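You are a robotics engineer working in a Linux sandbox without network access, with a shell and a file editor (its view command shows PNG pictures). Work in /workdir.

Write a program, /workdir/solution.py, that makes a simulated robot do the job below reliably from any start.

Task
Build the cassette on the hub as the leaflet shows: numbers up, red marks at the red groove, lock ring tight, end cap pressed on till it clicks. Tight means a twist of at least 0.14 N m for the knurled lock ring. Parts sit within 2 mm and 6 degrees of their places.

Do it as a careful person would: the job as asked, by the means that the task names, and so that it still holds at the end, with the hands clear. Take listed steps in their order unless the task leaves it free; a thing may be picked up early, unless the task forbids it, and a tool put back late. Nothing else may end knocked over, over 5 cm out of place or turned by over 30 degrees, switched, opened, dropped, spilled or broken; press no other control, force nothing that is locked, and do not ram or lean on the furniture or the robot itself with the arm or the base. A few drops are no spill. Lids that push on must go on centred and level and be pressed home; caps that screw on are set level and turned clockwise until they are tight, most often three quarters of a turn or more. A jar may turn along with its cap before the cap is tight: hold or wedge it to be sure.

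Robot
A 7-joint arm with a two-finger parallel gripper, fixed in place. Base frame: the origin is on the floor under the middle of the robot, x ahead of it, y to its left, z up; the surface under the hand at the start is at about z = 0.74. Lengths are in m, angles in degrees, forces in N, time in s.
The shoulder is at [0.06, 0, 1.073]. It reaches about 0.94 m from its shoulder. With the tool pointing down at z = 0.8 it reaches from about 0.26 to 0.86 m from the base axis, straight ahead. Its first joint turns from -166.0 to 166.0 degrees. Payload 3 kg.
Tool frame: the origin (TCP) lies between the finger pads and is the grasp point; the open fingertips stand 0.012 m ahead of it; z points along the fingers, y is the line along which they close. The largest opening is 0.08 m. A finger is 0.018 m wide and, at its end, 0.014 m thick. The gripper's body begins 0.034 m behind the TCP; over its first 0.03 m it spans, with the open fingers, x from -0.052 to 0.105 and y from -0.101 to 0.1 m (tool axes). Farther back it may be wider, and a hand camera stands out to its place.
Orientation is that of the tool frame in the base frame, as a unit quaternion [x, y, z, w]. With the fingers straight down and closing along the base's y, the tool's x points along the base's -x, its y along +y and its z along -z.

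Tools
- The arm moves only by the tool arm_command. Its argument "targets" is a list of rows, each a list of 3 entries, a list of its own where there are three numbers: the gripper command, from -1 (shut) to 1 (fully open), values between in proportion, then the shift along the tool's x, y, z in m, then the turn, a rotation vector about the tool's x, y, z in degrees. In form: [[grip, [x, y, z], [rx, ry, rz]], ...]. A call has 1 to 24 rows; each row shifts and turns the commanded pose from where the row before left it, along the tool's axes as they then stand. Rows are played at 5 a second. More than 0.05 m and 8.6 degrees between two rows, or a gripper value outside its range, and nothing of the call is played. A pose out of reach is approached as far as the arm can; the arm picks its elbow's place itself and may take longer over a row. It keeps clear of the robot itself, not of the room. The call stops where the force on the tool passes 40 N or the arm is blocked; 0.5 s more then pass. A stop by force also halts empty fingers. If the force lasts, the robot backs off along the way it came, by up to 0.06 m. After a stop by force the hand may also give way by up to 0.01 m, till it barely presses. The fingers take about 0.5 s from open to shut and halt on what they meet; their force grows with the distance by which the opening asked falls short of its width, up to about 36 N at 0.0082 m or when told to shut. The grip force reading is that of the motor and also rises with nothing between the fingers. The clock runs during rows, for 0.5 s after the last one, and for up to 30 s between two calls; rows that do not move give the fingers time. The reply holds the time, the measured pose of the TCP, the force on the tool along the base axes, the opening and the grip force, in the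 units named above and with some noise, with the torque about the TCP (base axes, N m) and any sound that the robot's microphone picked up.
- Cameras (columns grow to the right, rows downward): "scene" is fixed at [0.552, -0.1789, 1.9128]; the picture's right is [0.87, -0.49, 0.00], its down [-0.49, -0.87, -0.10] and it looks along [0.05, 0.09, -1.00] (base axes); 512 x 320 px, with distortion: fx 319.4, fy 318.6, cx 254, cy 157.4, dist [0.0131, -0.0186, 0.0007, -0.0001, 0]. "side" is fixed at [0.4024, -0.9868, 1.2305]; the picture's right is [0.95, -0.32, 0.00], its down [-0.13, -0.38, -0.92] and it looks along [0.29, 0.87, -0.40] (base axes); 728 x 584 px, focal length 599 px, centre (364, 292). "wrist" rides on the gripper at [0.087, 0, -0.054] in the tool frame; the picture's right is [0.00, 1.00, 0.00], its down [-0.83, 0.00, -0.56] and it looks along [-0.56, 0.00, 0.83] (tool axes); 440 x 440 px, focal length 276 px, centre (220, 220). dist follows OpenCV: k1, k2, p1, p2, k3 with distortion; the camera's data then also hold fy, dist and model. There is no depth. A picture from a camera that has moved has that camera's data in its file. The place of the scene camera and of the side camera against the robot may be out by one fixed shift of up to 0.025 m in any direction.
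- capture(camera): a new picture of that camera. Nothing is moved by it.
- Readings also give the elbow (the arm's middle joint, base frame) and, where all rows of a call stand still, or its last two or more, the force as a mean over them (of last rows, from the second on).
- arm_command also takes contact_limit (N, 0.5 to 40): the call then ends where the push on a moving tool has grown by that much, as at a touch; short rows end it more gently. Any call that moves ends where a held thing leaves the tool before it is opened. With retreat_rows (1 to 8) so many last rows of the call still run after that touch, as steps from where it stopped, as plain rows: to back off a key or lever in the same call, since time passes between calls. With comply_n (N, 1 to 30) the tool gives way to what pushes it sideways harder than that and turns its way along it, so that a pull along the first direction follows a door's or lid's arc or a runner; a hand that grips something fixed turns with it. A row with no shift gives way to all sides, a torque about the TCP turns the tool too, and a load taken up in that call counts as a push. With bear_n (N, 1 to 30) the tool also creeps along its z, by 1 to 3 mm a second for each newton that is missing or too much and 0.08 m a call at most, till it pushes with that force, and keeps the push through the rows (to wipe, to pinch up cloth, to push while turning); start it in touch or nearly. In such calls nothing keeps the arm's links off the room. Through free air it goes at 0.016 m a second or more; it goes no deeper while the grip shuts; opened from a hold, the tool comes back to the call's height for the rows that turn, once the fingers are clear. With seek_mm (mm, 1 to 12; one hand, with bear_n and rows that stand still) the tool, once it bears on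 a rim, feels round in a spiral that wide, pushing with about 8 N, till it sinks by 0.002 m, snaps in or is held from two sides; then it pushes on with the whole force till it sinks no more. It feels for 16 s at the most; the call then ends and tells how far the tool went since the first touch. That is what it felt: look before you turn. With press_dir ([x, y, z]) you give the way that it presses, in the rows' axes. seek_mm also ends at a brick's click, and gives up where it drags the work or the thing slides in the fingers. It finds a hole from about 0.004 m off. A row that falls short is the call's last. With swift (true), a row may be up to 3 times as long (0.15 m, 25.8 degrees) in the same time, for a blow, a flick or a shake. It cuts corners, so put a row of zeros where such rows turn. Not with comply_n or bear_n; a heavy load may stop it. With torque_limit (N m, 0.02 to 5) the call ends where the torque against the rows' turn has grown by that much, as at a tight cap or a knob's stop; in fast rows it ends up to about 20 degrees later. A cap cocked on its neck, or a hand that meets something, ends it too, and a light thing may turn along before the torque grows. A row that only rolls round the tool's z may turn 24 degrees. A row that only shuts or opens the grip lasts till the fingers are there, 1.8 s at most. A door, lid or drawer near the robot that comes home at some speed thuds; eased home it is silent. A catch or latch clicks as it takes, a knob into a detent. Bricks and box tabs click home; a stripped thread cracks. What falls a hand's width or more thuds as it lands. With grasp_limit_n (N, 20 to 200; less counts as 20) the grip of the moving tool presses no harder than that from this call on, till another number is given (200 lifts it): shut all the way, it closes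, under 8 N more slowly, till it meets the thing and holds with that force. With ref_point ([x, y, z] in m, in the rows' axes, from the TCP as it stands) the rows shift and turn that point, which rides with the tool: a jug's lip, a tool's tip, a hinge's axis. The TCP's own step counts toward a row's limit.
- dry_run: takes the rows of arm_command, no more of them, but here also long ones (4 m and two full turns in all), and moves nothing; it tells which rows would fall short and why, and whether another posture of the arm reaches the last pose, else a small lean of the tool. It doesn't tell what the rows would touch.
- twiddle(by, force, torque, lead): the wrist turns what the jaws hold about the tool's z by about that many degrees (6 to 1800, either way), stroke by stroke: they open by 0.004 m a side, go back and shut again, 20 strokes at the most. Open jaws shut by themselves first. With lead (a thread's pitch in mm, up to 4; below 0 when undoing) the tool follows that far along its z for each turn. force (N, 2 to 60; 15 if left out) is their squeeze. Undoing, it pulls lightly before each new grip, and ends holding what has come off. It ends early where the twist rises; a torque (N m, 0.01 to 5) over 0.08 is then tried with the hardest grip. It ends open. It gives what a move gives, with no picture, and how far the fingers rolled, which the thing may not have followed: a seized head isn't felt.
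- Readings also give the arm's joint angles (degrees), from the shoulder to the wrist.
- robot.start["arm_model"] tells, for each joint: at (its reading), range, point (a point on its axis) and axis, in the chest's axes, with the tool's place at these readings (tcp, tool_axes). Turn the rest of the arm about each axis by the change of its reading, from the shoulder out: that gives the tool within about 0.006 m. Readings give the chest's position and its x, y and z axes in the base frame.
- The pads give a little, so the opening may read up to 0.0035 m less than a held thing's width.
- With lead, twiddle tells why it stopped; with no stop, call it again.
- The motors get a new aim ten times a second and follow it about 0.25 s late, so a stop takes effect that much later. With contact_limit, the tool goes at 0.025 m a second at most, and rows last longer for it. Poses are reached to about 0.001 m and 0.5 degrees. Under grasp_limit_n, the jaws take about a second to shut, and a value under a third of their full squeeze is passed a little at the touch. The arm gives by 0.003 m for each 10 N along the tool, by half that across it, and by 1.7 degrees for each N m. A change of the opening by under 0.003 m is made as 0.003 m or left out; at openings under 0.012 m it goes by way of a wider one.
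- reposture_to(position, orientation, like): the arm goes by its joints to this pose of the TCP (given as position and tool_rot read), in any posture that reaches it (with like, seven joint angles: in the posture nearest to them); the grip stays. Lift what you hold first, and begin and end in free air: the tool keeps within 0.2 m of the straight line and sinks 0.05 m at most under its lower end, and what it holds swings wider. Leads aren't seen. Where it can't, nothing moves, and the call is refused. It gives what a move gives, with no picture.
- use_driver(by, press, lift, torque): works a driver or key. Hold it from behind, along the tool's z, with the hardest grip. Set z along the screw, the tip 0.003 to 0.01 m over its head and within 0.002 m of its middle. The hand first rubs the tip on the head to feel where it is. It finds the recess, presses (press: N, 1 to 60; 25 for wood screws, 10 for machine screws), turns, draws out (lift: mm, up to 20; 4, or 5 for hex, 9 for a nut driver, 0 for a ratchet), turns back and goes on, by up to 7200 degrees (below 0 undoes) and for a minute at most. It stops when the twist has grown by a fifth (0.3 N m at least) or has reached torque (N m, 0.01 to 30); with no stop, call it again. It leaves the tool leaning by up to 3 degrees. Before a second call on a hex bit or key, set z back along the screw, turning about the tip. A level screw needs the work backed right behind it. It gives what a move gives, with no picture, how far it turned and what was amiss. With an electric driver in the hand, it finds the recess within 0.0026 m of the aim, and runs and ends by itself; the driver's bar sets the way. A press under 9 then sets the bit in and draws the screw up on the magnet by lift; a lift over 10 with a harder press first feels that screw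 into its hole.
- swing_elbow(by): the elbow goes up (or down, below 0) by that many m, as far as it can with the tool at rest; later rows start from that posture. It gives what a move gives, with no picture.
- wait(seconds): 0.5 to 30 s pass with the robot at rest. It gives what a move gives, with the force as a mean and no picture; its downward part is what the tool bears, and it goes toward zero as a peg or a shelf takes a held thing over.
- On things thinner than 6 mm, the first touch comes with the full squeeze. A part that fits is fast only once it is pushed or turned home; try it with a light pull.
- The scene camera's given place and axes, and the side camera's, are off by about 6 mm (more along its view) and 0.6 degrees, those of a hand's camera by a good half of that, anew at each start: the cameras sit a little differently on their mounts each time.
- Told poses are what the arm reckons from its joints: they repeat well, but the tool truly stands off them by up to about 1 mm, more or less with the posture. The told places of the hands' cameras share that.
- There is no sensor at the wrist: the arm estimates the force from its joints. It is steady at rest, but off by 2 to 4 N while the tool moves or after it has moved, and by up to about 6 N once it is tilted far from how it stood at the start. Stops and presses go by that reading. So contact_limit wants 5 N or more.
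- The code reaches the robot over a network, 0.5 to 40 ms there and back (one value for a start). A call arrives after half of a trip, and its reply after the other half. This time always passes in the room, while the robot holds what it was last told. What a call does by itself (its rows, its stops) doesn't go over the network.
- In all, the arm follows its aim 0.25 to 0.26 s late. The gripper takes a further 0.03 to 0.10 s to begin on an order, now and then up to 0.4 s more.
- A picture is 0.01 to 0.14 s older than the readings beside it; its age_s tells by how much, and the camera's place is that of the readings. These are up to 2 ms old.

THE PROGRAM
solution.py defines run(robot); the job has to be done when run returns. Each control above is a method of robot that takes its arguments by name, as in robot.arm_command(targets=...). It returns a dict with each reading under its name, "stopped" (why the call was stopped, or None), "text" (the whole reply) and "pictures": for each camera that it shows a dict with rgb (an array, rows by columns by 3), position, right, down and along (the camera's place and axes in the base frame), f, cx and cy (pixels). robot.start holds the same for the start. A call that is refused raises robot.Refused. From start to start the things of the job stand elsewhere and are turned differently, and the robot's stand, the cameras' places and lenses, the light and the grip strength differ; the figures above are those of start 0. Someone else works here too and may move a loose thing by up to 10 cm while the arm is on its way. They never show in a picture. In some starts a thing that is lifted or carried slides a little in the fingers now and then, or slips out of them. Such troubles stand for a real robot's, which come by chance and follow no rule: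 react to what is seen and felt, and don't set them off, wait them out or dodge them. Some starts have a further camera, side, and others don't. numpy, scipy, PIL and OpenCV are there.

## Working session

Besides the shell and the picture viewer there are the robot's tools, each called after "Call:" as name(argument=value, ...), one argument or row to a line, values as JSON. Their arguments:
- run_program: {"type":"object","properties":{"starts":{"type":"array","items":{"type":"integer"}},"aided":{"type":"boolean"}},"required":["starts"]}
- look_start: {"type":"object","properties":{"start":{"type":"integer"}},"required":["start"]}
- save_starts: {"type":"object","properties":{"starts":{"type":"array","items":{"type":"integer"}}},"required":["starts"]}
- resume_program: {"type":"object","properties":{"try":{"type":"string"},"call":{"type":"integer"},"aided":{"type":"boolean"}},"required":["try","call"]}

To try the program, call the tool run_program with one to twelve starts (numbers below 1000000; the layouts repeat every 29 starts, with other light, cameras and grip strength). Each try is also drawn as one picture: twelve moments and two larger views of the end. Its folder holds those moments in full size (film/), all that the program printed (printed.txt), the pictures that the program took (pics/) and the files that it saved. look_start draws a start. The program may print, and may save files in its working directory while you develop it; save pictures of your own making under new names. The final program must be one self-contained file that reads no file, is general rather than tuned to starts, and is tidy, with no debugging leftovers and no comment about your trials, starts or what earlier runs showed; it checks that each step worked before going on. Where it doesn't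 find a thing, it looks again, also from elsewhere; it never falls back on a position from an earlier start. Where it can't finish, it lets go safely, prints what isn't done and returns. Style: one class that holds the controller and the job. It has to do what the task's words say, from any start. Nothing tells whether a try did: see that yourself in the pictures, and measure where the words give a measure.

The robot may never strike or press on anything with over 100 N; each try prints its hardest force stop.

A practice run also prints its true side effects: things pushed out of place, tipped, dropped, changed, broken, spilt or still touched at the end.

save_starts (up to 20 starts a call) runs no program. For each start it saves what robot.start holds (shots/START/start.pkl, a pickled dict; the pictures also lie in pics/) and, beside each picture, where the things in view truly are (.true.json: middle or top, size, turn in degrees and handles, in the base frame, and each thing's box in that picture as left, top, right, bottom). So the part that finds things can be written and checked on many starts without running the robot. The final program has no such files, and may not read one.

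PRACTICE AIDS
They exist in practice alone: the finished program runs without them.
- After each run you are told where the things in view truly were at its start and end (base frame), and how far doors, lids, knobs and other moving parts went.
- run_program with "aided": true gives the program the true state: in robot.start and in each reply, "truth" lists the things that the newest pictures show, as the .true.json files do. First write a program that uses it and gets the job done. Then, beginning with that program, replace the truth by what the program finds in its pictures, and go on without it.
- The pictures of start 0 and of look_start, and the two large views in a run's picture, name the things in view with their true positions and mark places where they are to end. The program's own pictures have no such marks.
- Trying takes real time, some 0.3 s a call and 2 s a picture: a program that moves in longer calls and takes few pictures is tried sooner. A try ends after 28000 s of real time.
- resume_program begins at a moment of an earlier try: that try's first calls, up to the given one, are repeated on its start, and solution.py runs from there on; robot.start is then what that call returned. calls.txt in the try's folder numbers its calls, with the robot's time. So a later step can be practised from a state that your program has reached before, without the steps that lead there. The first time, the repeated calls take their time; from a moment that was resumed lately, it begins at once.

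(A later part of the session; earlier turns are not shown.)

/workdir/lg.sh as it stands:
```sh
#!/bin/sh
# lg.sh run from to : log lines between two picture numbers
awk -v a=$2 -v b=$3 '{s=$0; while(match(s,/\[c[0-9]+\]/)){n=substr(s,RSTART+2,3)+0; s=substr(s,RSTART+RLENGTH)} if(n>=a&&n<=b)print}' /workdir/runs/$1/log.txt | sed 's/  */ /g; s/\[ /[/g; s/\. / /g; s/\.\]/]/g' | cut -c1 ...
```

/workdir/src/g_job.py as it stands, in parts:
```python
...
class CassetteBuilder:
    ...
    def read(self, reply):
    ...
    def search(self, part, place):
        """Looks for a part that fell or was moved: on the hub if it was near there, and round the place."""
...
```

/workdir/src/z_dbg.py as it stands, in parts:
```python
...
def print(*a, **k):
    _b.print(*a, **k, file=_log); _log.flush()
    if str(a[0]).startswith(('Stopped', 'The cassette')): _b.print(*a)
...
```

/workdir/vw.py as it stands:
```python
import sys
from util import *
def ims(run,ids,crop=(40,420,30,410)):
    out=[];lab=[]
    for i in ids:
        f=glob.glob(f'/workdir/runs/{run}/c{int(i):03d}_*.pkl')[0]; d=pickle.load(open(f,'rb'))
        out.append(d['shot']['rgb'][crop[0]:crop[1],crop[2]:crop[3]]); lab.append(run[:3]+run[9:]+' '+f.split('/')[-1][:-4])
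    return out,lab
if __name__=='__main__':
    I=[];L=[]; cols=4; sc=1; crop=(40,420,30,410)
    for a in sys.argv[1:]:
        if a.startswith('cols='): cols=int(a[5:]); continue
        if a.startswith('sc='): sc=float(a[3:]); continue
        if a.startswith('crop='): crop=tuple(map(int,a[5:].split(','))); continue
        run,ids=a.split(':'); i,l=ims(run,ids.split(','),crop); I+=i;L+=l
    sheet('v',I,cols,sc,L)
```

```bash
cd /workdir && python3 - <<'EOF'
import re,glob,numpy as np
for f in sorted(glob.glob('runs/0[34]*/log.txt')):
    if int(f[5:8])<33: continue
    for b in re.split(r'^\* ',open(f).read(),flags=re.M)[1:]:
        name=b.split('\n')[0][:8]
        for m in re.finditer(r'\[c(\d+)\]\s+INSPECT.*?-> \[(.*?)\] lean (\d+) sc (\S+) (\w+)',b):
            p=np.array(list(map(float,m[2].split())))
            if 0.36<float(m[4])<0.62 and m[5]=='True': print(f[5:-8],name,m[1],p,m[3],m[4])
EOF
python3 - <<'EOF'
import re,glob,numpy as np,collections
S=collections.defaultdict(list)
for f in sorted(glob.glob('/workdir/runs/044*/log.txt')+glob.glob('/workdir/runs/036*/log.txt')):
    for b in re.split(r'^\* ',open(f).read(),flags=re.M)[1:]:
        name=b.split('\n')[0][:5]
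        if 'INJECT' in b or 'LOST' in b: continue
        m=re.findall(r'seat .*?sc (\S+)',b)
        if m: S[name].append(float(m[0]))
for k,v in S.items(): print(k,np.sort(v)[:7],np.median(v))
EOF
grep -n "press\|depth" exp2.txt | cut -c1-200 | head
```

```text
035_start25 26T spro 106 [ 599.7 -101.8  892.1] 21 0.60
035_start25 23T spro 136 [631.5 -43.3 770.3] 21 0.54
035_start25 23T spro 139 [631.2 -43.5 771.1] 22 0.56
035_start25 23T spro 142 [631.1 -43.2 772.1] 23 0.57
035_start25 23T spro 145 [630.4 -43.3 768.8] 22 0.56
035_start25 23T spro 148 [631.5 -43.4 771.5] 22 0.57
035_start25 23T spro 151 [631.  -43.4 771.4] 22 0.57
035_start25 23T spro 154 [631.3 -43.2 770.8] 23 0.55
035_start27 14T spro 171 [572.1  83.3 764.4] 21 0.58
036_start100 gold shi 028 [ 655.1 -155.9  840.8] 2 0.44
036_start100 23T spro 149 [ 649.6 -150.5  891.6] 2 0.60
036_start107 18T spro 124 [593.6 -39.4 769.7] 27 0.56
036_start107 18T spro 128 [593.9 -39.4 769.6] 27 0.58
036_start107 18T spro 132 [593.9 -39.5 769.7] 27 0.57
036_start107 18T spro 136 [593.7 -39.3 770. ] 27 0.58
036_start107 18T spro 140 [593.8 -39.4 770.7] 27 0.58
036_start107 18T spro 144 [593.8 -39.3 770. ] 27 0.58
036_start107 18T spro 148 [593.7 -39.6 769.6] 27 0.58
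036_start108 spacer 5 145 [895.8 -41.6 744.6] 7 0.59
036_start111 spacer 4 117 [540.8  18.7 749.6] 21 0.61
036_start111 spacer 4 123 [541.3  18.2 748.9] 21 0.61
036_start111 spacer 4 126 [541.1  18.4 749. ] 21 0.61
036_start111 spacer 4 129 [540.5  18.4 749.7] 21 0.61
036_start111 spacer 4 135 [540.6  18.3 749.6] 21 0.61
038_start102 16T spro 129 [ 700.4 -149.   892.4] 7 0.54
038_start102 16T spro 133 [ 699.5 -156.8  889.6] 17 0.45
038_start102 16T spro 145 [ 701.2 -149.2  891.3] 5 0.56
042_start107 18T spro 002 [593.7 -39.3 769.8] 27 0.57
042_start107 18T spro 009 [593.8 -39.3 770. ] 27 0.58
042_start107 18T spro 016 [593.7 -38.9 770. ] 27 0.59
042_start107 18T spro 023 [593.9 -38.4 769.7] 26 0.59
042_start107 18T spro 030 [594.  -38.3 770.1] 26 0.61
042_start107 18T spro 037 [594.  -37.8 769.3] 27 0.60
042_start107 18T spro 044 [593.9 -37.2 769.7] 26 0.60
042_start107 18T spro 051 [593.9 -37.5 769.3] 27 0.61
044_start117 spacer 8 172 [6.006e+02 1.000e-01 8.789e+02] 54 0.54
044_start117 14T spro 234 [607.7  -4.3 889.2] 15 0.59
044_start117 end cap  332 [508.9   0.9 742.9] 97 0.58
044_start119 spacer 4 096 [ 597.1 -197.3  879.1] 29 0.44
044_start119 spacer 4 102 [ 595.5 -200.6  878.8] 33 0.47
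044_start122 spacer 4 107 [ 597.7 -201.3  876.3] 26 0.49
044_start122 spacer 8 179 [ 579.1 -273.   748.9] 8 0.51
044_start122 spacer 8 199 [ 579.6 -272.7  747.2] 11 0.53
044_start122 spacer 8 206 [ 718.6 -421.5  770.8] 16 0.48
044_start122 spacer 8 252 [ 579.1 -272.9  748.7] 13 0.53
044_start122 spacer 8 259 [ 719.1 -421.1  771.1] 10 0.45
spoke [0.92 0.92 0.92 0.93 0.94 0.94 0.94] 0.94
gold  [0.93 0.93 0.94 0.95 0.95 0.95 0.95] 0.96
32T s [0.6  0.6  0.61 0.61 0.62 0.62 0.63] 0.65
space [0.54 0.56 0.58 0.6  0.6  0.6  0.61] 0.84
29T s [0.47 0.49 0.51 0.52 0.52 0.53 0.53] 0.53
26T s [0.54 0.54 0.55 0.56 0.56 0.57 0.57] 0.59
23T s [0.52 0.52 0.53 0.53 0.53 0.54 0.54] 0.54
20T s [0.46 0.47 0.47 0.48 0.48 0.48 0.5 ] 0.5
18T s [0.56 0.59 0.61 0.61 0.61 0.62 0.62] 0.63
16T s [0.47 0.49 0.5  0.5  0.51 0.52 0.56] 0.575
14T s [0.23 0.37 0.39 0.39 0.52 0.53 0.53] 0.56
12T s [0.4  0.5  0.51 0.58 0.6  0.61 0.62] 0.625
lock  [0.73 0.73 0.74 0.76 0.76 0.77 0.77] 0.76
end c [0.69 0.69 0.69 0.7  0.7  0.71 0.71] 0.71
3:def pick(b, part, pose, grip, press, squeeze):
9:    if press: b.move(shift(z=-press) @ b.aim, step=1)
17:    print('RESULT', part.name, 'pitch %.0f press %.1f low %.1f Fz %.1f op %.1f -> %.1f' % (lean(grip @ turn(X, 180)), press, low, F[2], op, b.opening), bool(ok), (inv(expected) @ b.load.pose)[:3, 3
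58:        for pitch, press, gap in ((1, 0, 0), (1, 2.5, 0), (30, 0, 1), (30, 2.5, 1), (43, 2.5, 1), (12, 2.5, 1), (60, 2.5, 1), (1, 2.5, 1)):
66:            pose = pick(b, part, pose, grip, press, width - (17 if part.teeth else 7))
```

```bash
cd /workdir && ./lg.sh 044_start116 67 86 150; python3 - <<'EOF'
import re,glob,numpy as np,collections
for f in sorted(glob.glob('/workdir/runs/044*/log.txt')+glob.glob('/workdir/runs/03[56]*/log.txt')):
    for b in re.split(r'^\* ',open(f).read(),flags=re.M)[1:]:
        name=b.split('\n')[0][:5]; run=[]
        for l in b.splitlines():
            m=re.search(r'seat \[(.*?)\].*?sc (\S+) (\w+)',l)
            if m: run.append(float(m[2]))
            elif 'INSPECT' in l and run:
                if name[2]=='T': print(f[14:26],name,run,re.sub(r'\s+',' ',l.split('->')[1])[:50])
                run=[]
EOF
python3 vw.py 044_start116:71,72,78,79 044_start119:99,100,107,108
```

```text
 [c064] [c065] [c066] [c067] [c068] INSPECT [600 -101 880] -> [595.8 -102.1 878.4] lean 27 sc 0.36 True
 [c069] hunches [(584, -136, 862, 0.74), (641, -108, 750, 0.67), (632, -114, 762, 0.62), (603, -101, 865, 0.52), (607, -150, 770, 0.44)]
 [c070] [c071] INSPECT [584 -136 862] -> [584.7 -136 861.8] lean 1 sc 0.71 True
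 grip spacer cost 5.07 depth 2.9 room 9 1.1 yaw -100 pitch 2
 [c072] not at hover
 [c073] [c074] INSPECT [600 -101 880] -> [595.6 -105.4 880.4] lean 37 sc 0.29 True
 [c075] hunches [(584, -136, 862, 0.69), (651, -85, 745, 0.68), (645, -94, 763, 0.62), (603, -100, 864, 0.47), (607, -147, 798, 0.47)]
 [c076] [c077] INSPECT [584 -136 862] -> [584.2 -136 862.4] lean 1 sc 0.72 True
 grip spacer cost 4.86 depth 2.9 room 7 1.8 yaw 60 pitch 2
 [c078] [c079] hover [584.7 -136 862.1] d [0.5 -0.1 -0.3] [0 0.1 -0.3] lean 0.0 sc 0.68 0.69
 down [0.4 0.2 0.6] F [1.1, -1.5, 1.0]
 op 41.3 29.9
 [c080] held [0.4 0.8 0.1] [0.4 0.3 -0 ] sc [0.7 0.65] op 41.3
 [c081] held [-0.3 0 0.2] [0.4 0.4 -0 ] sc [0.81 0.81] op 41.3
 sight [0.7 0.2 26.7] [-0 -0.6 0 ] hub [0.3 0.6] q 0.43 e [-0.1 0.7 0.3] F [2.1, -1.7, 1.3]
 [c082] held [-0 -0 0.1] [0.2 0.4 -0 ] sc [0.66 0.67] op 41.3
 sight [-0.1 -0.2 6 ] [0.3 -0.2 0 ] hub [0.1 0.5] q 0.76 e [-0.2 0.1 -0.1] F [0.8, -0.6, -0.3]
 [c083] held [0.4 -0.1 -0.4] [0.1 -0.2 0 ] sc [0.47 0.47] op 41.3
 sight [-0.1 0.4 -2 ] [-0.3 0.3 -0.1] hub [0.3 0.9] q 0.77 e [-0.1 -0.2 0.6] F [1.5, -1.0, 0.4]
 [c084] seat [0.2 0.7 0.5] [0.1 0.1 0 ] sc 0.90 True
* 26T sprocket 435.5
 grip 26T sprocket cost 0.36 depth 5.5 room 29 71.4 yaw 97 pitch 30
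 [c085] [c086] hover [740.4 -457.5 765.1] d [2.3 0 -0.2] [-0.2 0.2 0.1] lean 0.0 sc 0.94 0.94
 down [0.1 0.1 0.4] F [2.6, -2.6, 1.3]
 op 6.2 29.8
035_start25/ 29T s [0.17, 0.18]  [ 598. -101.2 890.7] lean 4 sc 0.73 True
035_start25/ 26T s [0.19, 0.11]  [ 599.7 -101.8 892.1] lean 21 sc 0.60 True
035_start25/ 26T s [0.17, 0.16]  [ 599.9 -101.8 891.5] lean 5 sc 0.66 True
035_start26/ 14T s [0.51, 0.44]  [ 599.7 -150.8 893. ] lean 7 sc 0.63 True
035_start26/ 14T s [0.01, 0.39]  [ 598.5 -150.8 894.7] lean 9 sc 0.66 True
035_start26/ 14T s [0.03, 0.52]  [ 598.3 -151. 894.2] lean 5 sc 0.64 True
035_start26/ 14T s [-0.0, 0.63]  [ 597.8 -151.3 893.9] lean 1 sc 0.65 True
035_start26/ 12T s [0.01, -0.01]  [ 603.7 -147.2 890.9] lean 16 sc 0.26 True
035_start27/ 23T s [0.11, 0.19]  [647.1 -95.5 888.8] lean 29 sc 0.79 True
035_start28/ 29T s [0.29, 0.27]  [641.6 -49.8 895.3] lean 22 sc 0.27 True
036_start100 23T s [0.15, 0.11, 0.08, 0.1]  [ 650. -150.7 890.5] lean 2 sc 0.64 True
036_start100 23T s [0.15, 0.07, 0.1, 0.09]  [ 651.5 -150.7 890.4] lean 5 sc 0.67 True
036_start100 23T s [0.14, 0.1, 0.08, 0.09]  [ 649.7 -151. 890.9] lean 3 sc 0.65 True
036_start100 23T s [0.12, 0.12, 0.07, 0.1]  [ 649.6 -150.5 891.6] lean 2 sc 0.60 True
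036_start101 12T s [0.61, 0.01, 0.56, 0.47]  [ 649.3 -152.2 892.8] lean 10 sc 0.70 True
036_start104 20T s [0.07, 0.18, 0.13]  [594.6 -55.1 877.6] lean 20 sc 0.20 True
044_start113 26T s [0.17, 0.14, 0.11]  [ 600. -149.9 886.8] lean 9 sc 0.67 True
044_start113 26T s [0.17, 0.15, 0.12]  [ 599.8 -150.1 887.1] lean 9 sc 0.67 True
044_start113 26T s [0.18, 0.13, 0.12]  [ 599.5 -149.9 887. ] lean 9 sc 0.67 True
044_start115 12T s [0.8, 0.8, 0.76]  [649.4 -51.1 892.1] lean 5 sc 0.83 True
044_start116 26T s [0.21, 0.12, 0.12]  [ 599.9 -100.1 890.3] lean 4 sc 0.72 True
044_start117 14T s [0.07, 0.05, 0.02]  [607.7 -4.3 889.2] lean 15 sc 0.59 True
044_start121 20T s [0.24, 0.19, 0.23]  [ 606.8 -199.1 875.9] lean 10 sc 0.25 True
044_start122 14T s [0.23, 0.24, 0.28, 0.33]  [ 599.1 -199.5 884.9] lean 3 sc 0.26 True
044_start123 14T s [0.16, 0.01, 0.03]  [652.2 -3.5 879.1] lean 3 sc 0.28 True
```

View /workdir/tmp/v.png

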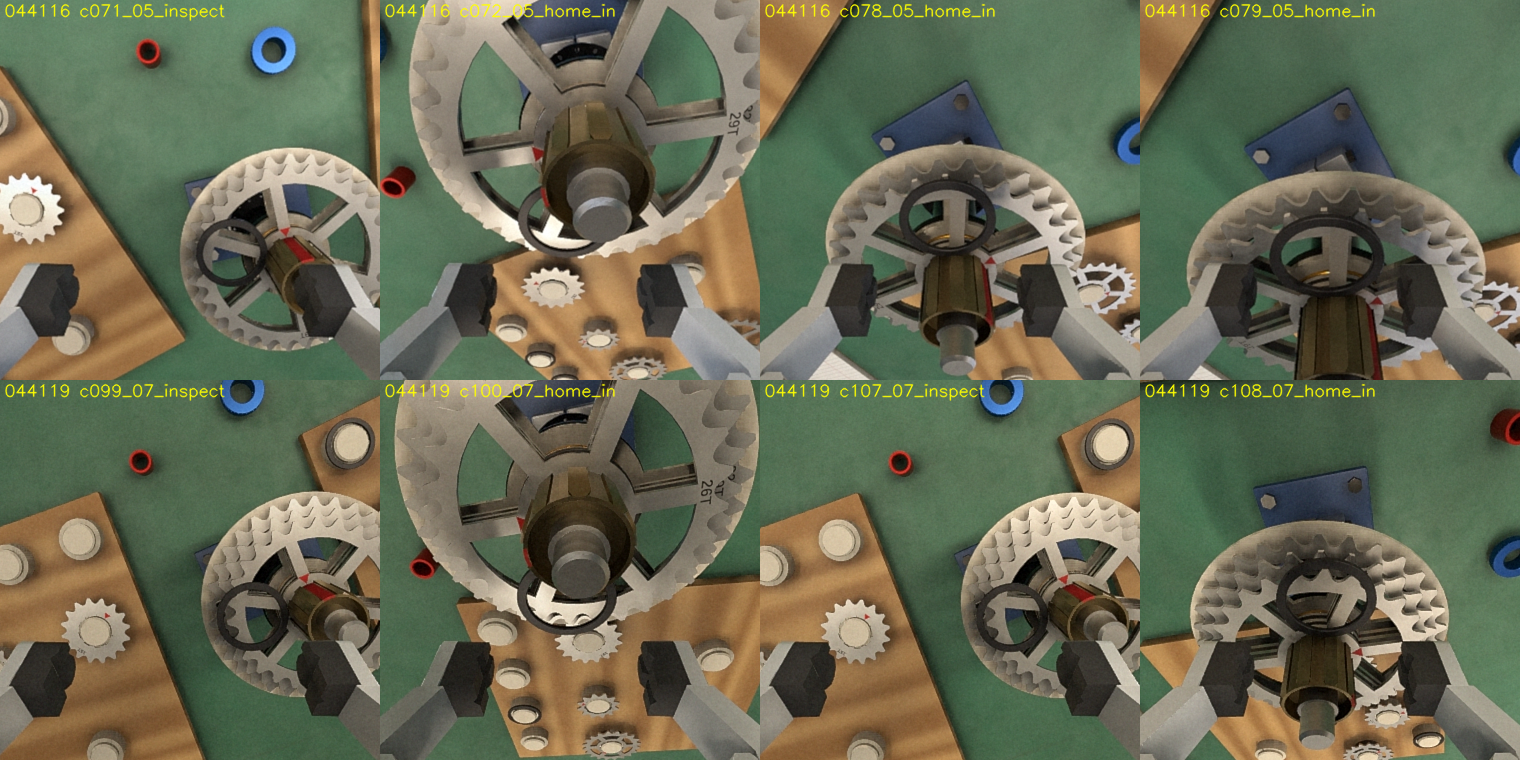

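```bash
cd /workdir && grep -h -A4 "DRAG" runs/044_start1{12,16,17,23}/log.txt | grep -v "hunches\|INSPECT\|NOGRIP\|^--" | sed 's/  */ /g; s/the force on the tool changed by as much as was asked; th//' | cut -c1-120 | head -64; grep -h "RESULT" runs/043*/log.txt | grep "pitch 1 " | cut -c1-140; sed -n 3,18p exp2.txt | cut -c1-160;  sed -n 58,66p exp2.txt | cut -c1-200
```

```text
 DRAG [598. 35. 764.] [15. 42. 0.] 40 cost 0.0
 tool [564. 56. 783.] yaw 60 pitch 15 60 -0.7
 [c144] STOP stopped in row 6:  [569.1 70.5 772.3] [-2.2, -1.9, -0.9]
 dragged [ 4.8 14.5 0.4] -11.3 [-2.2, -1.9, -0.9]
 DRAG [595. 45. 763.] [39. 22. 0.] 40 cost 0.1
 tool [561. 65. 782.] yaw -105 pitch 15 60 -0.7
 [c149] STOP stopped in row 7:  [577.8 74.6 772.7] [-1.2, 0.4, 3.2]
 dragged [16.5 9.4 1.9] -11.3 [-1.2, 0.4, 3.2]
 DRAG [541. -5. 742.] [-42. 15. 0.] 25 cost 0.6
 tool [501. -3. 760.] yaw 90 pitch 15 60 -0.7
 STOP stopped in row 13: the force on the tool changed by as much as was asked; t [501.8 -3.1 759.2] [1.8, -1.3, 1.8]
 [c148] dragged [-42.9 15.3 1.1] -0.6 [3.1, -0.8, 1.9]
 DRAG [540. -77. 743.] [-42. 15. 0.] 11 cost 2.0
 tool [495. -79. 762.] yaw 75 pitch -15 60 2.5
 STOP stopped in row 13: the force on the tool changed by as much as was asked; t [495.6 -80. 761.9] [-0.9, 0.9, 3.0]
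 [c182] dragged [-41.8 16.1 1. ] -2.1 [2.2, -0.6, 4.9]
 DRAG [502. -65. 743.] [-39. -23. 0.] 40 cost 0.8
 tool [462. -56. 761.] yaw 75 pitch -15 60 -0.7
 STOP stopped in row 13: the force on the tool changed by as much as was asked; t [462.4 -56. 760.1] [-0.3, -0.1, 3.1]
 [c209] dragged [-38.4 -22.2 0.7] -0.6 [2.3, 0.6, 2.7]
 DRAG [ 607. -101. 754.] [44. -8. 0.] 40 cost 0.3
 tool [ 586. -138. 773.] yaw -45 pitch 43 60 -0.7
 STOP stopped in row 15: the force on the tool changed by as much as was asked; t [ 586. -137.2 771. ] [-1.5, -1.2, 3.2]
 [c250] STOP stopped in row 12: the force on the tool changed by as much as was asked; t [ 622.9 -144.5 771.8] [-1.3, -1
 dragged [36.9 -7.3 0.1] -1.3 [-1.3, -1.6, 0.1]
 DRAG [558. -84. 740.] [-42. 15. 0.] 0 cost inf
 DRAG [558. -84. 741.] [-42. 15. 0.] 1 cost 2.8
 tool [ 567. -131. 760.] yaw -150 pitch 30 60 2.5
 STOP stopped in row 4:  [ 567.1 -129.8 772.4] [0.0, 1.3, 1.2]
 [c281] dragged [-40.2 13. 0. ] 9.9 [7.7, -2.5, 3.3]
 DRAG [530. -69. 748.] [-44. -8. 0.] 20 cost 1.8
 tool [484. -68. 767.] yaw 75 pitch -15 60 2.5
 STOP stopped in row 8:  [484.5 -68.6 772.6] [-0.9, 0.0, 3.0]
 [c286] dragged [-43.7 -7.5 1.2] 3.6 [2.8, 0.6, 5.1]
 DRAG [509. 1. 743.] [-42. -15. 0.] 26 cost 2.5
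 tool [479. -26. 762.] yaw 150 pitch 43 60 2.5
 STOP stopped in row 4:  [478.8 -25.3 776.5] [0.5, 1.2, 3.3]
 [c333] dragged [-42.1 -15.9 -0.4] 12.4 [2.1, 3.5, -1.5]
 DRAG [508. 27. 749.] [-45. 0. 0.] 31 cost 2.2
 tool [476. 21. 768.] yaw 120 pitch 43 60 2.5
 STOP stopped in row 7:  [476. 20.9 775.3] [0.2, 2.8, -0.4]
 [c338] dragged [-44.9 -0.1 0.1] 4.3 [1.7, 3.1, -0.8]
 DRAG [509. 26. 748.] [-34. 29. 0.] 17 cost 3.0
 tool [507. 32. 763.] yaw -150 pitch 50 0 2.5
 STOP stopped in row 5:  [506.9 32. 773.6] [-1.1, 2.2, 2.2]
 [c343] dragged [-34.8 28.7 -0.5] 8.3 [0.5, 0.6, -0.8]
 DRAG [617. 91. 741.] [-45. 0. 0.] 10 cost 0.7
 tool [580. 108. 760.] yaw 75 pitch 30 60 -0.7
 STOP stopped in row 13: the force on the tool changed by as much as was asked; t [580.2 108.8 759.7] [0.9, -2.4, 2.6]
 [c163] dragged [-45.4 -0.6 0.5] 0.2 [1.9, -2.5, 3.4]
 DRAG [588. 93. 741.] [-44. 8. 0.] 28 cost 0.5
 tool [549. 94. 760.] yaw 90 pitch 15 60 -0.7
 STOP stopped in row 12: the force on the tool changed by as much as was asked; t [549.2 94.5 759.3] [2.0, 0.6, 0.8]
 [c168] dragged [-44.6 7.6 0.9] -0.1 [2.6, -2.1, 1.1]
 DRAG [561. 74. 741.] [-29. 34. 0.] 36 cost 0.6
 tool [569. 113. 760.] yaw -15 pitch -15 60 -0.7
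 STOP stopped in row 11: the force on the tool changed by as much as was asked; t [569. 112.8 761.7] [2.2, 0.0, -1.4]
 [c178] dragged [-29.2 34.5 -0.7] 2.4 [1.8, -1.4, -0.6]
 DRAG [561. 74. 741.] [ 0. 45. 0.] 37 cost 0.8
 tool [519. 79. 760.] yaw 90 pitch 30 60 -0.7
 STOP stopped in row 12: the force on the tool changed by as much as was asked; t [519.1 80. 760. ] [1.1, -2.3, 1.7]
 [c183] dragged [ 0.5 43. 0.3] 0.8 [2.4, -6.7, 3.8]
RESULT spacer pitch 1 press 0.0 low -2.1 Fz 4.1 op 41.6 -> 41.6 True [-0.  -0.2  0.1] [ 0.  -0.2  0. ]
RESULT spacer pitch 1 press 2.5 low -2.1 Fz 8.4 op 41.2 -> 41.2 True [0.1 0.6 0. ] [-0.  -0.2 -0. ]
RESULT 12T sprocket pitch 1 press 0.0 low -2.9 Fz 4.7 op 50.3 -> 50.3 True [ 0.2 -0.7  0.2] [-0.1 -0.3  0. ]
RESULT 12T sprocket pitch 1 press 2.5 low -3.0 Fz 11.8 op 50.3 -> 50.3 True [ 0.5 -0.3 -0.1] [-0.   0.1  0.1]
RESULT 12T sprocket pitch 1 press 2.5 low -3.2 Fz 11.0 op 50.9 -> 50.9 True [-0.5 -0.  -0.2] [ 0.1 -0.   0. ]
RESULT 14T sprocket pitch 1 press 0.0 low -0.0 Fz -0.3 op 58.9 -> 58.3 True [ 0.7 -1.4  1. ] [0.3 0.  4.6]
RESULT 14T sprocket pitch 1 press 2.5 low -0.7 Fz 12.4 op 68.8 -> 58.1 True [ 0.1 -0.7 -0.4] [ 0.5 -0.2  6.4]
RESULT 14T sprocket pitch 1 press 2.5 low -0.9 Fz 12.2 op 58.1 -> 58.1 True [ 1.9  1.9 -0.4] [ 0.1 -0.2  3.3]
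RESULT 18T sprocket pitch 1 press 0.0 low -1.0 Fz 4.9 op 74.9 -> 74.9 True [ 0.4  0.2 -0. ] [ 0.1 -0.   0.1]
RESULT 18T sprocket pitch 1 press 2.5 low -1.0 Fz 12.1 op 74.9 -> 74.9 True [0.5 0.5 0. ] [-0.  -0.   0.1]
RESULT 18T sprocket pitch 1 press 2.5 low -1.0 Fz 0.3 op 74.9 -> 73.5 True [ 0.7 -2.4 -0.1] [0.2 0.1 4.4]
RESULT gold shim pitch 1 press 0.0 low -1.9 Fz 2.2 op 41.6 -> 41.6 True [-0.1  0.3 -0.1] [ 0.2 -0.2  0. ]
RESULT gold shim pitch 1 press 2.5 low -2.4 Fz 8.8 op 41.6 -> 41.6 True [-0.1 -0.4 -0.6] [-0.1  0.1  0. ]
RESULT gold shim pitch 1 press 2.5 low -1.7 Fz 5.7 op 41.4 -> 41.4 True [ 0.1 -0.4  0.2] [ 0.1  0.1 -0. ]
RESULT spacer pitch 1 press 0.0 low -1.9 Fz 2.8 op 41.4 -> 41.4 True [-0.2 -0.4  0.3] [-0.1 -0.2 -0. ]
RESULT spacer pitch 1 press 2.5 low -2.2 Fz 7.8 op 41.4 -> 41.4 True [-0.1 -1.   0. ] [-0.  -0.3 -0. ]
RESULT spacer pitch 1 press 2.5 low -2.2 Fz 8.5 op 41.4 -> 41.4 True [-0.5 -0.3  0. ] [-0.1 -0.2 -0. ]
RESULT 12T sprocket pitch 1 press 0.0 low -3.3 Fz 5.2 op 50.3 -> 50.3 True [ 0.3  0.2 -0.1] [ 0.2  0.1 -0. ]
RESULT 12T sprocket pitch 1 press 2.5 low -3.2 Fz 10.6 op 60.7 -> 50.3 True [-0.5 -0.  -0.1] [ 0.2  0.4 -0.5]
RESULT 12T sprocket pitch 1 press 2.5 low -3.3 Fz 14.1 op 51.1 -> 51.1 True [-0.2 -0.2 -0.3] [ 0.2  0.5 -0.1]
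RESULT 14T sprocket pitch 1 press 0.0 low -0.9 Fz 6.7 op 65.9 -> 40.7 False  
RESULT 14T sprocket pitch 1 press 2.5 low 2.8 Fz 10.0 op 40.7 -> 41.1 False  
RESULT 14T sprocket pitch 1 press 2.5 low -0.8 Fz 14.5 op 58.1 -> 58.1 True [-0.6 -2.4 -1.9] [-1.1  0.4 -5. ]
RESULT 18T sprocket pitch 1 press 0.0 low -4.0 Fz 2.6 op 75.1 -> 75.1 True [-0.2  0.5 -0.2] [-0.9 -0.1  0.2]
RESULT 18T sprocket pitch 1 press 2.5 low -5.9 Fz 5.2 op 74.7 -> 57.0 False  
RESULT 18T sprocket pitch 1 press 2.5 low -6.1 Fz 1.7 op 74.7 -> 74.7 True [-0.8 -0.   0.2] [-0.1  0.3  0. ]
RESULT gold shim pitch 1 press 0.0 low -0.3 Fz 2.2 op 34.4 -> 34.4 False  
RESULT gold shim pitch 1 press 2.5 low 3.5 Fz 9.8 op 35.2 -> 35.2 False  
RESULT gold shim pitch 1 press 2.5 low 5.4 Fz 11.7 op 35.2 -> 35.2 False  
RESULT spacer pitch 1 press 0.0 low -2.2 Fz 2.4 op 41.3 -> 41.3 True [ 0.   0.8 -0.1] [ 0.1 -0.1  0. ]
RESULT spacer pitch 1 press 2.5 low -2.4 Fz 10.4 op 44.1 -> 41.3 True [ 0.9  0.6 -0.2] [-0.1 -0.2 -0. ]
RESULT spacer pitch 1 press 2.5 low -2.1 Fz 7.3 op 41.3 -> 41.3 True [0.1 0.8 0.1] [ 0.  -0.1  0. ]
RESULT 12T sprocket pitch 1 press 0.0 low -3.2 Fz 5.7 op 50.3 -> 50.3 True [0.2 1.  0.1] [ 0.4 -0.7  0. ]
RESULT 12T sprocket pitch 1 press 2.5 low -3.1 Fz 10.7 op 50.3 -> 50.3 True [ 0.2  1.  -0.1] [-0.2 -0.5 -0. ]
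RESULT 12T sprocket pitch 1 press 2.5 low -3.0 Fz 5.2 op 50.7 -> 50.7 True [-0.5 -0.7  0. ] [-0.3 -0.3  0.1]
RESULT 14T sprocket pitch 1 press 0.0 low -0.8 Fz 7.4 op 58.1 -> 58.1 True [-0.3  1.4 -0.2] [ 0.2 -0.   1.3]
RESULT 14T sprocket pitch 1 press 2.5 low -0.7 Fz 11.3 op 58.1 -> 58.1 True [-0.6  0.8  0.2] [0.6 0.1 0.6]
RESULT 14T sprocket pitch 1 press 2.5 low -0.6 Fz 6.8 op 58.9 -> 58.9 True [ 0.2 -0.5  0.1] [ 0.2  0.1 -0.2]
RESULT 18T sprocket pitch 1 press 0.0 low -1.2 Fz 0.0 op 76.0 -> 76.0 True [-0.   0.3 -0.1] [-0.1  0.1 -0.2]
RESULT 18T sprocket pitch 1 press 2.5 low -3.7 Fz -0.8 op 76.0 -> 76.0 True [-0.4  0.2 -0.2] [ 0.3 -0.   0.5]
RESULT 18T sprocket pitch 1 press 2.5 low -3.0 Fz 0.1 op 74.5 -> 74.5 True [-0.6  0.6  0.2] [ 0.   0.6 -0.5]
RESULT gold shim pitch 1 press 0.0 low -3.8 Fz -0.6 op 41.3 -> 41.3 True [ 0.4 -0.3  0.3] [-0.6 -0.3 -0. ]
RESULT gold shim pitch 1 press 2.5 low 5.0 Fz 8.4 op 35.1 -> 35.1 False  
def pick(b, part, pose, grip, press, squeeze):
    seen = Record(part=part, pose=pose, upturned=getattr(b, 'up', False), picture=None)
    b.jaws(part.opening)
    pose = b.home_in(seen, grip)
    if pose is None: return None
    b.land(pose @ grip, part.slack)
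    if press: b.move(shift(z=-press) @ b.aim, step=1)
    if part.round: pose = pose @ turn(Z, heading(grip[:3, 1]) - 90)
    expected, low, F = inv(b.tool) @ pose, (apply(b.tool, LOW_CORNER) - pose[:3, 3])[2], b.reply['ft_force']
    b.jaws(squeeze)
    op = b.opening
    part.squeeze = squeeze
    b.load = Record(part=part, pose=expected, origin=pose)
    ok = b.rise(8, step=2) and b.rise(25, step=15) and b.rise(60, step=40) and b.rise(-60, step=40) and b.in_hand(b.look())
    print('RESULT', part.name, 'pitch %.0f press %.1f low %.1f Fz %.1f op %.1f -> %.1f' % (lean(grip @ turn(X, 180)), press, low, F[2], op, b.opening), bool(ok)
    b.put_back(part)
        for pitch, press, gap in ((1, 0, 0), (1, 2.5, 0), (30, 0, 1), (30, 2.5, 1), (43, 2.5, 1), (12, 2.5, 1), (60, 2.5, 1), (1, 2.5, 1)):
            if pose is None:
                seen = b.search(part, spot)
                if not seen: print('   not found'); break
                pose = seen.pose
            angles = (90 + 90 + (np.arange(part.teeth) + gap / 2) * 360 / part.teeth) if part.teeth else np.arange(0, 360, 20)
            grips = [leaning_grip(a, 9 if pitch < 5 else 0.4, part.thickness + 0.7, pitch) for a in angles]
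            grip = min(grips, key=lambda g: b.awkwardness(pose @ g, at_height(pose @ g, TRAVEL)))
            pose = pick(b, part, pose, grip, press, width - (17 if part.teeth else 7))
```

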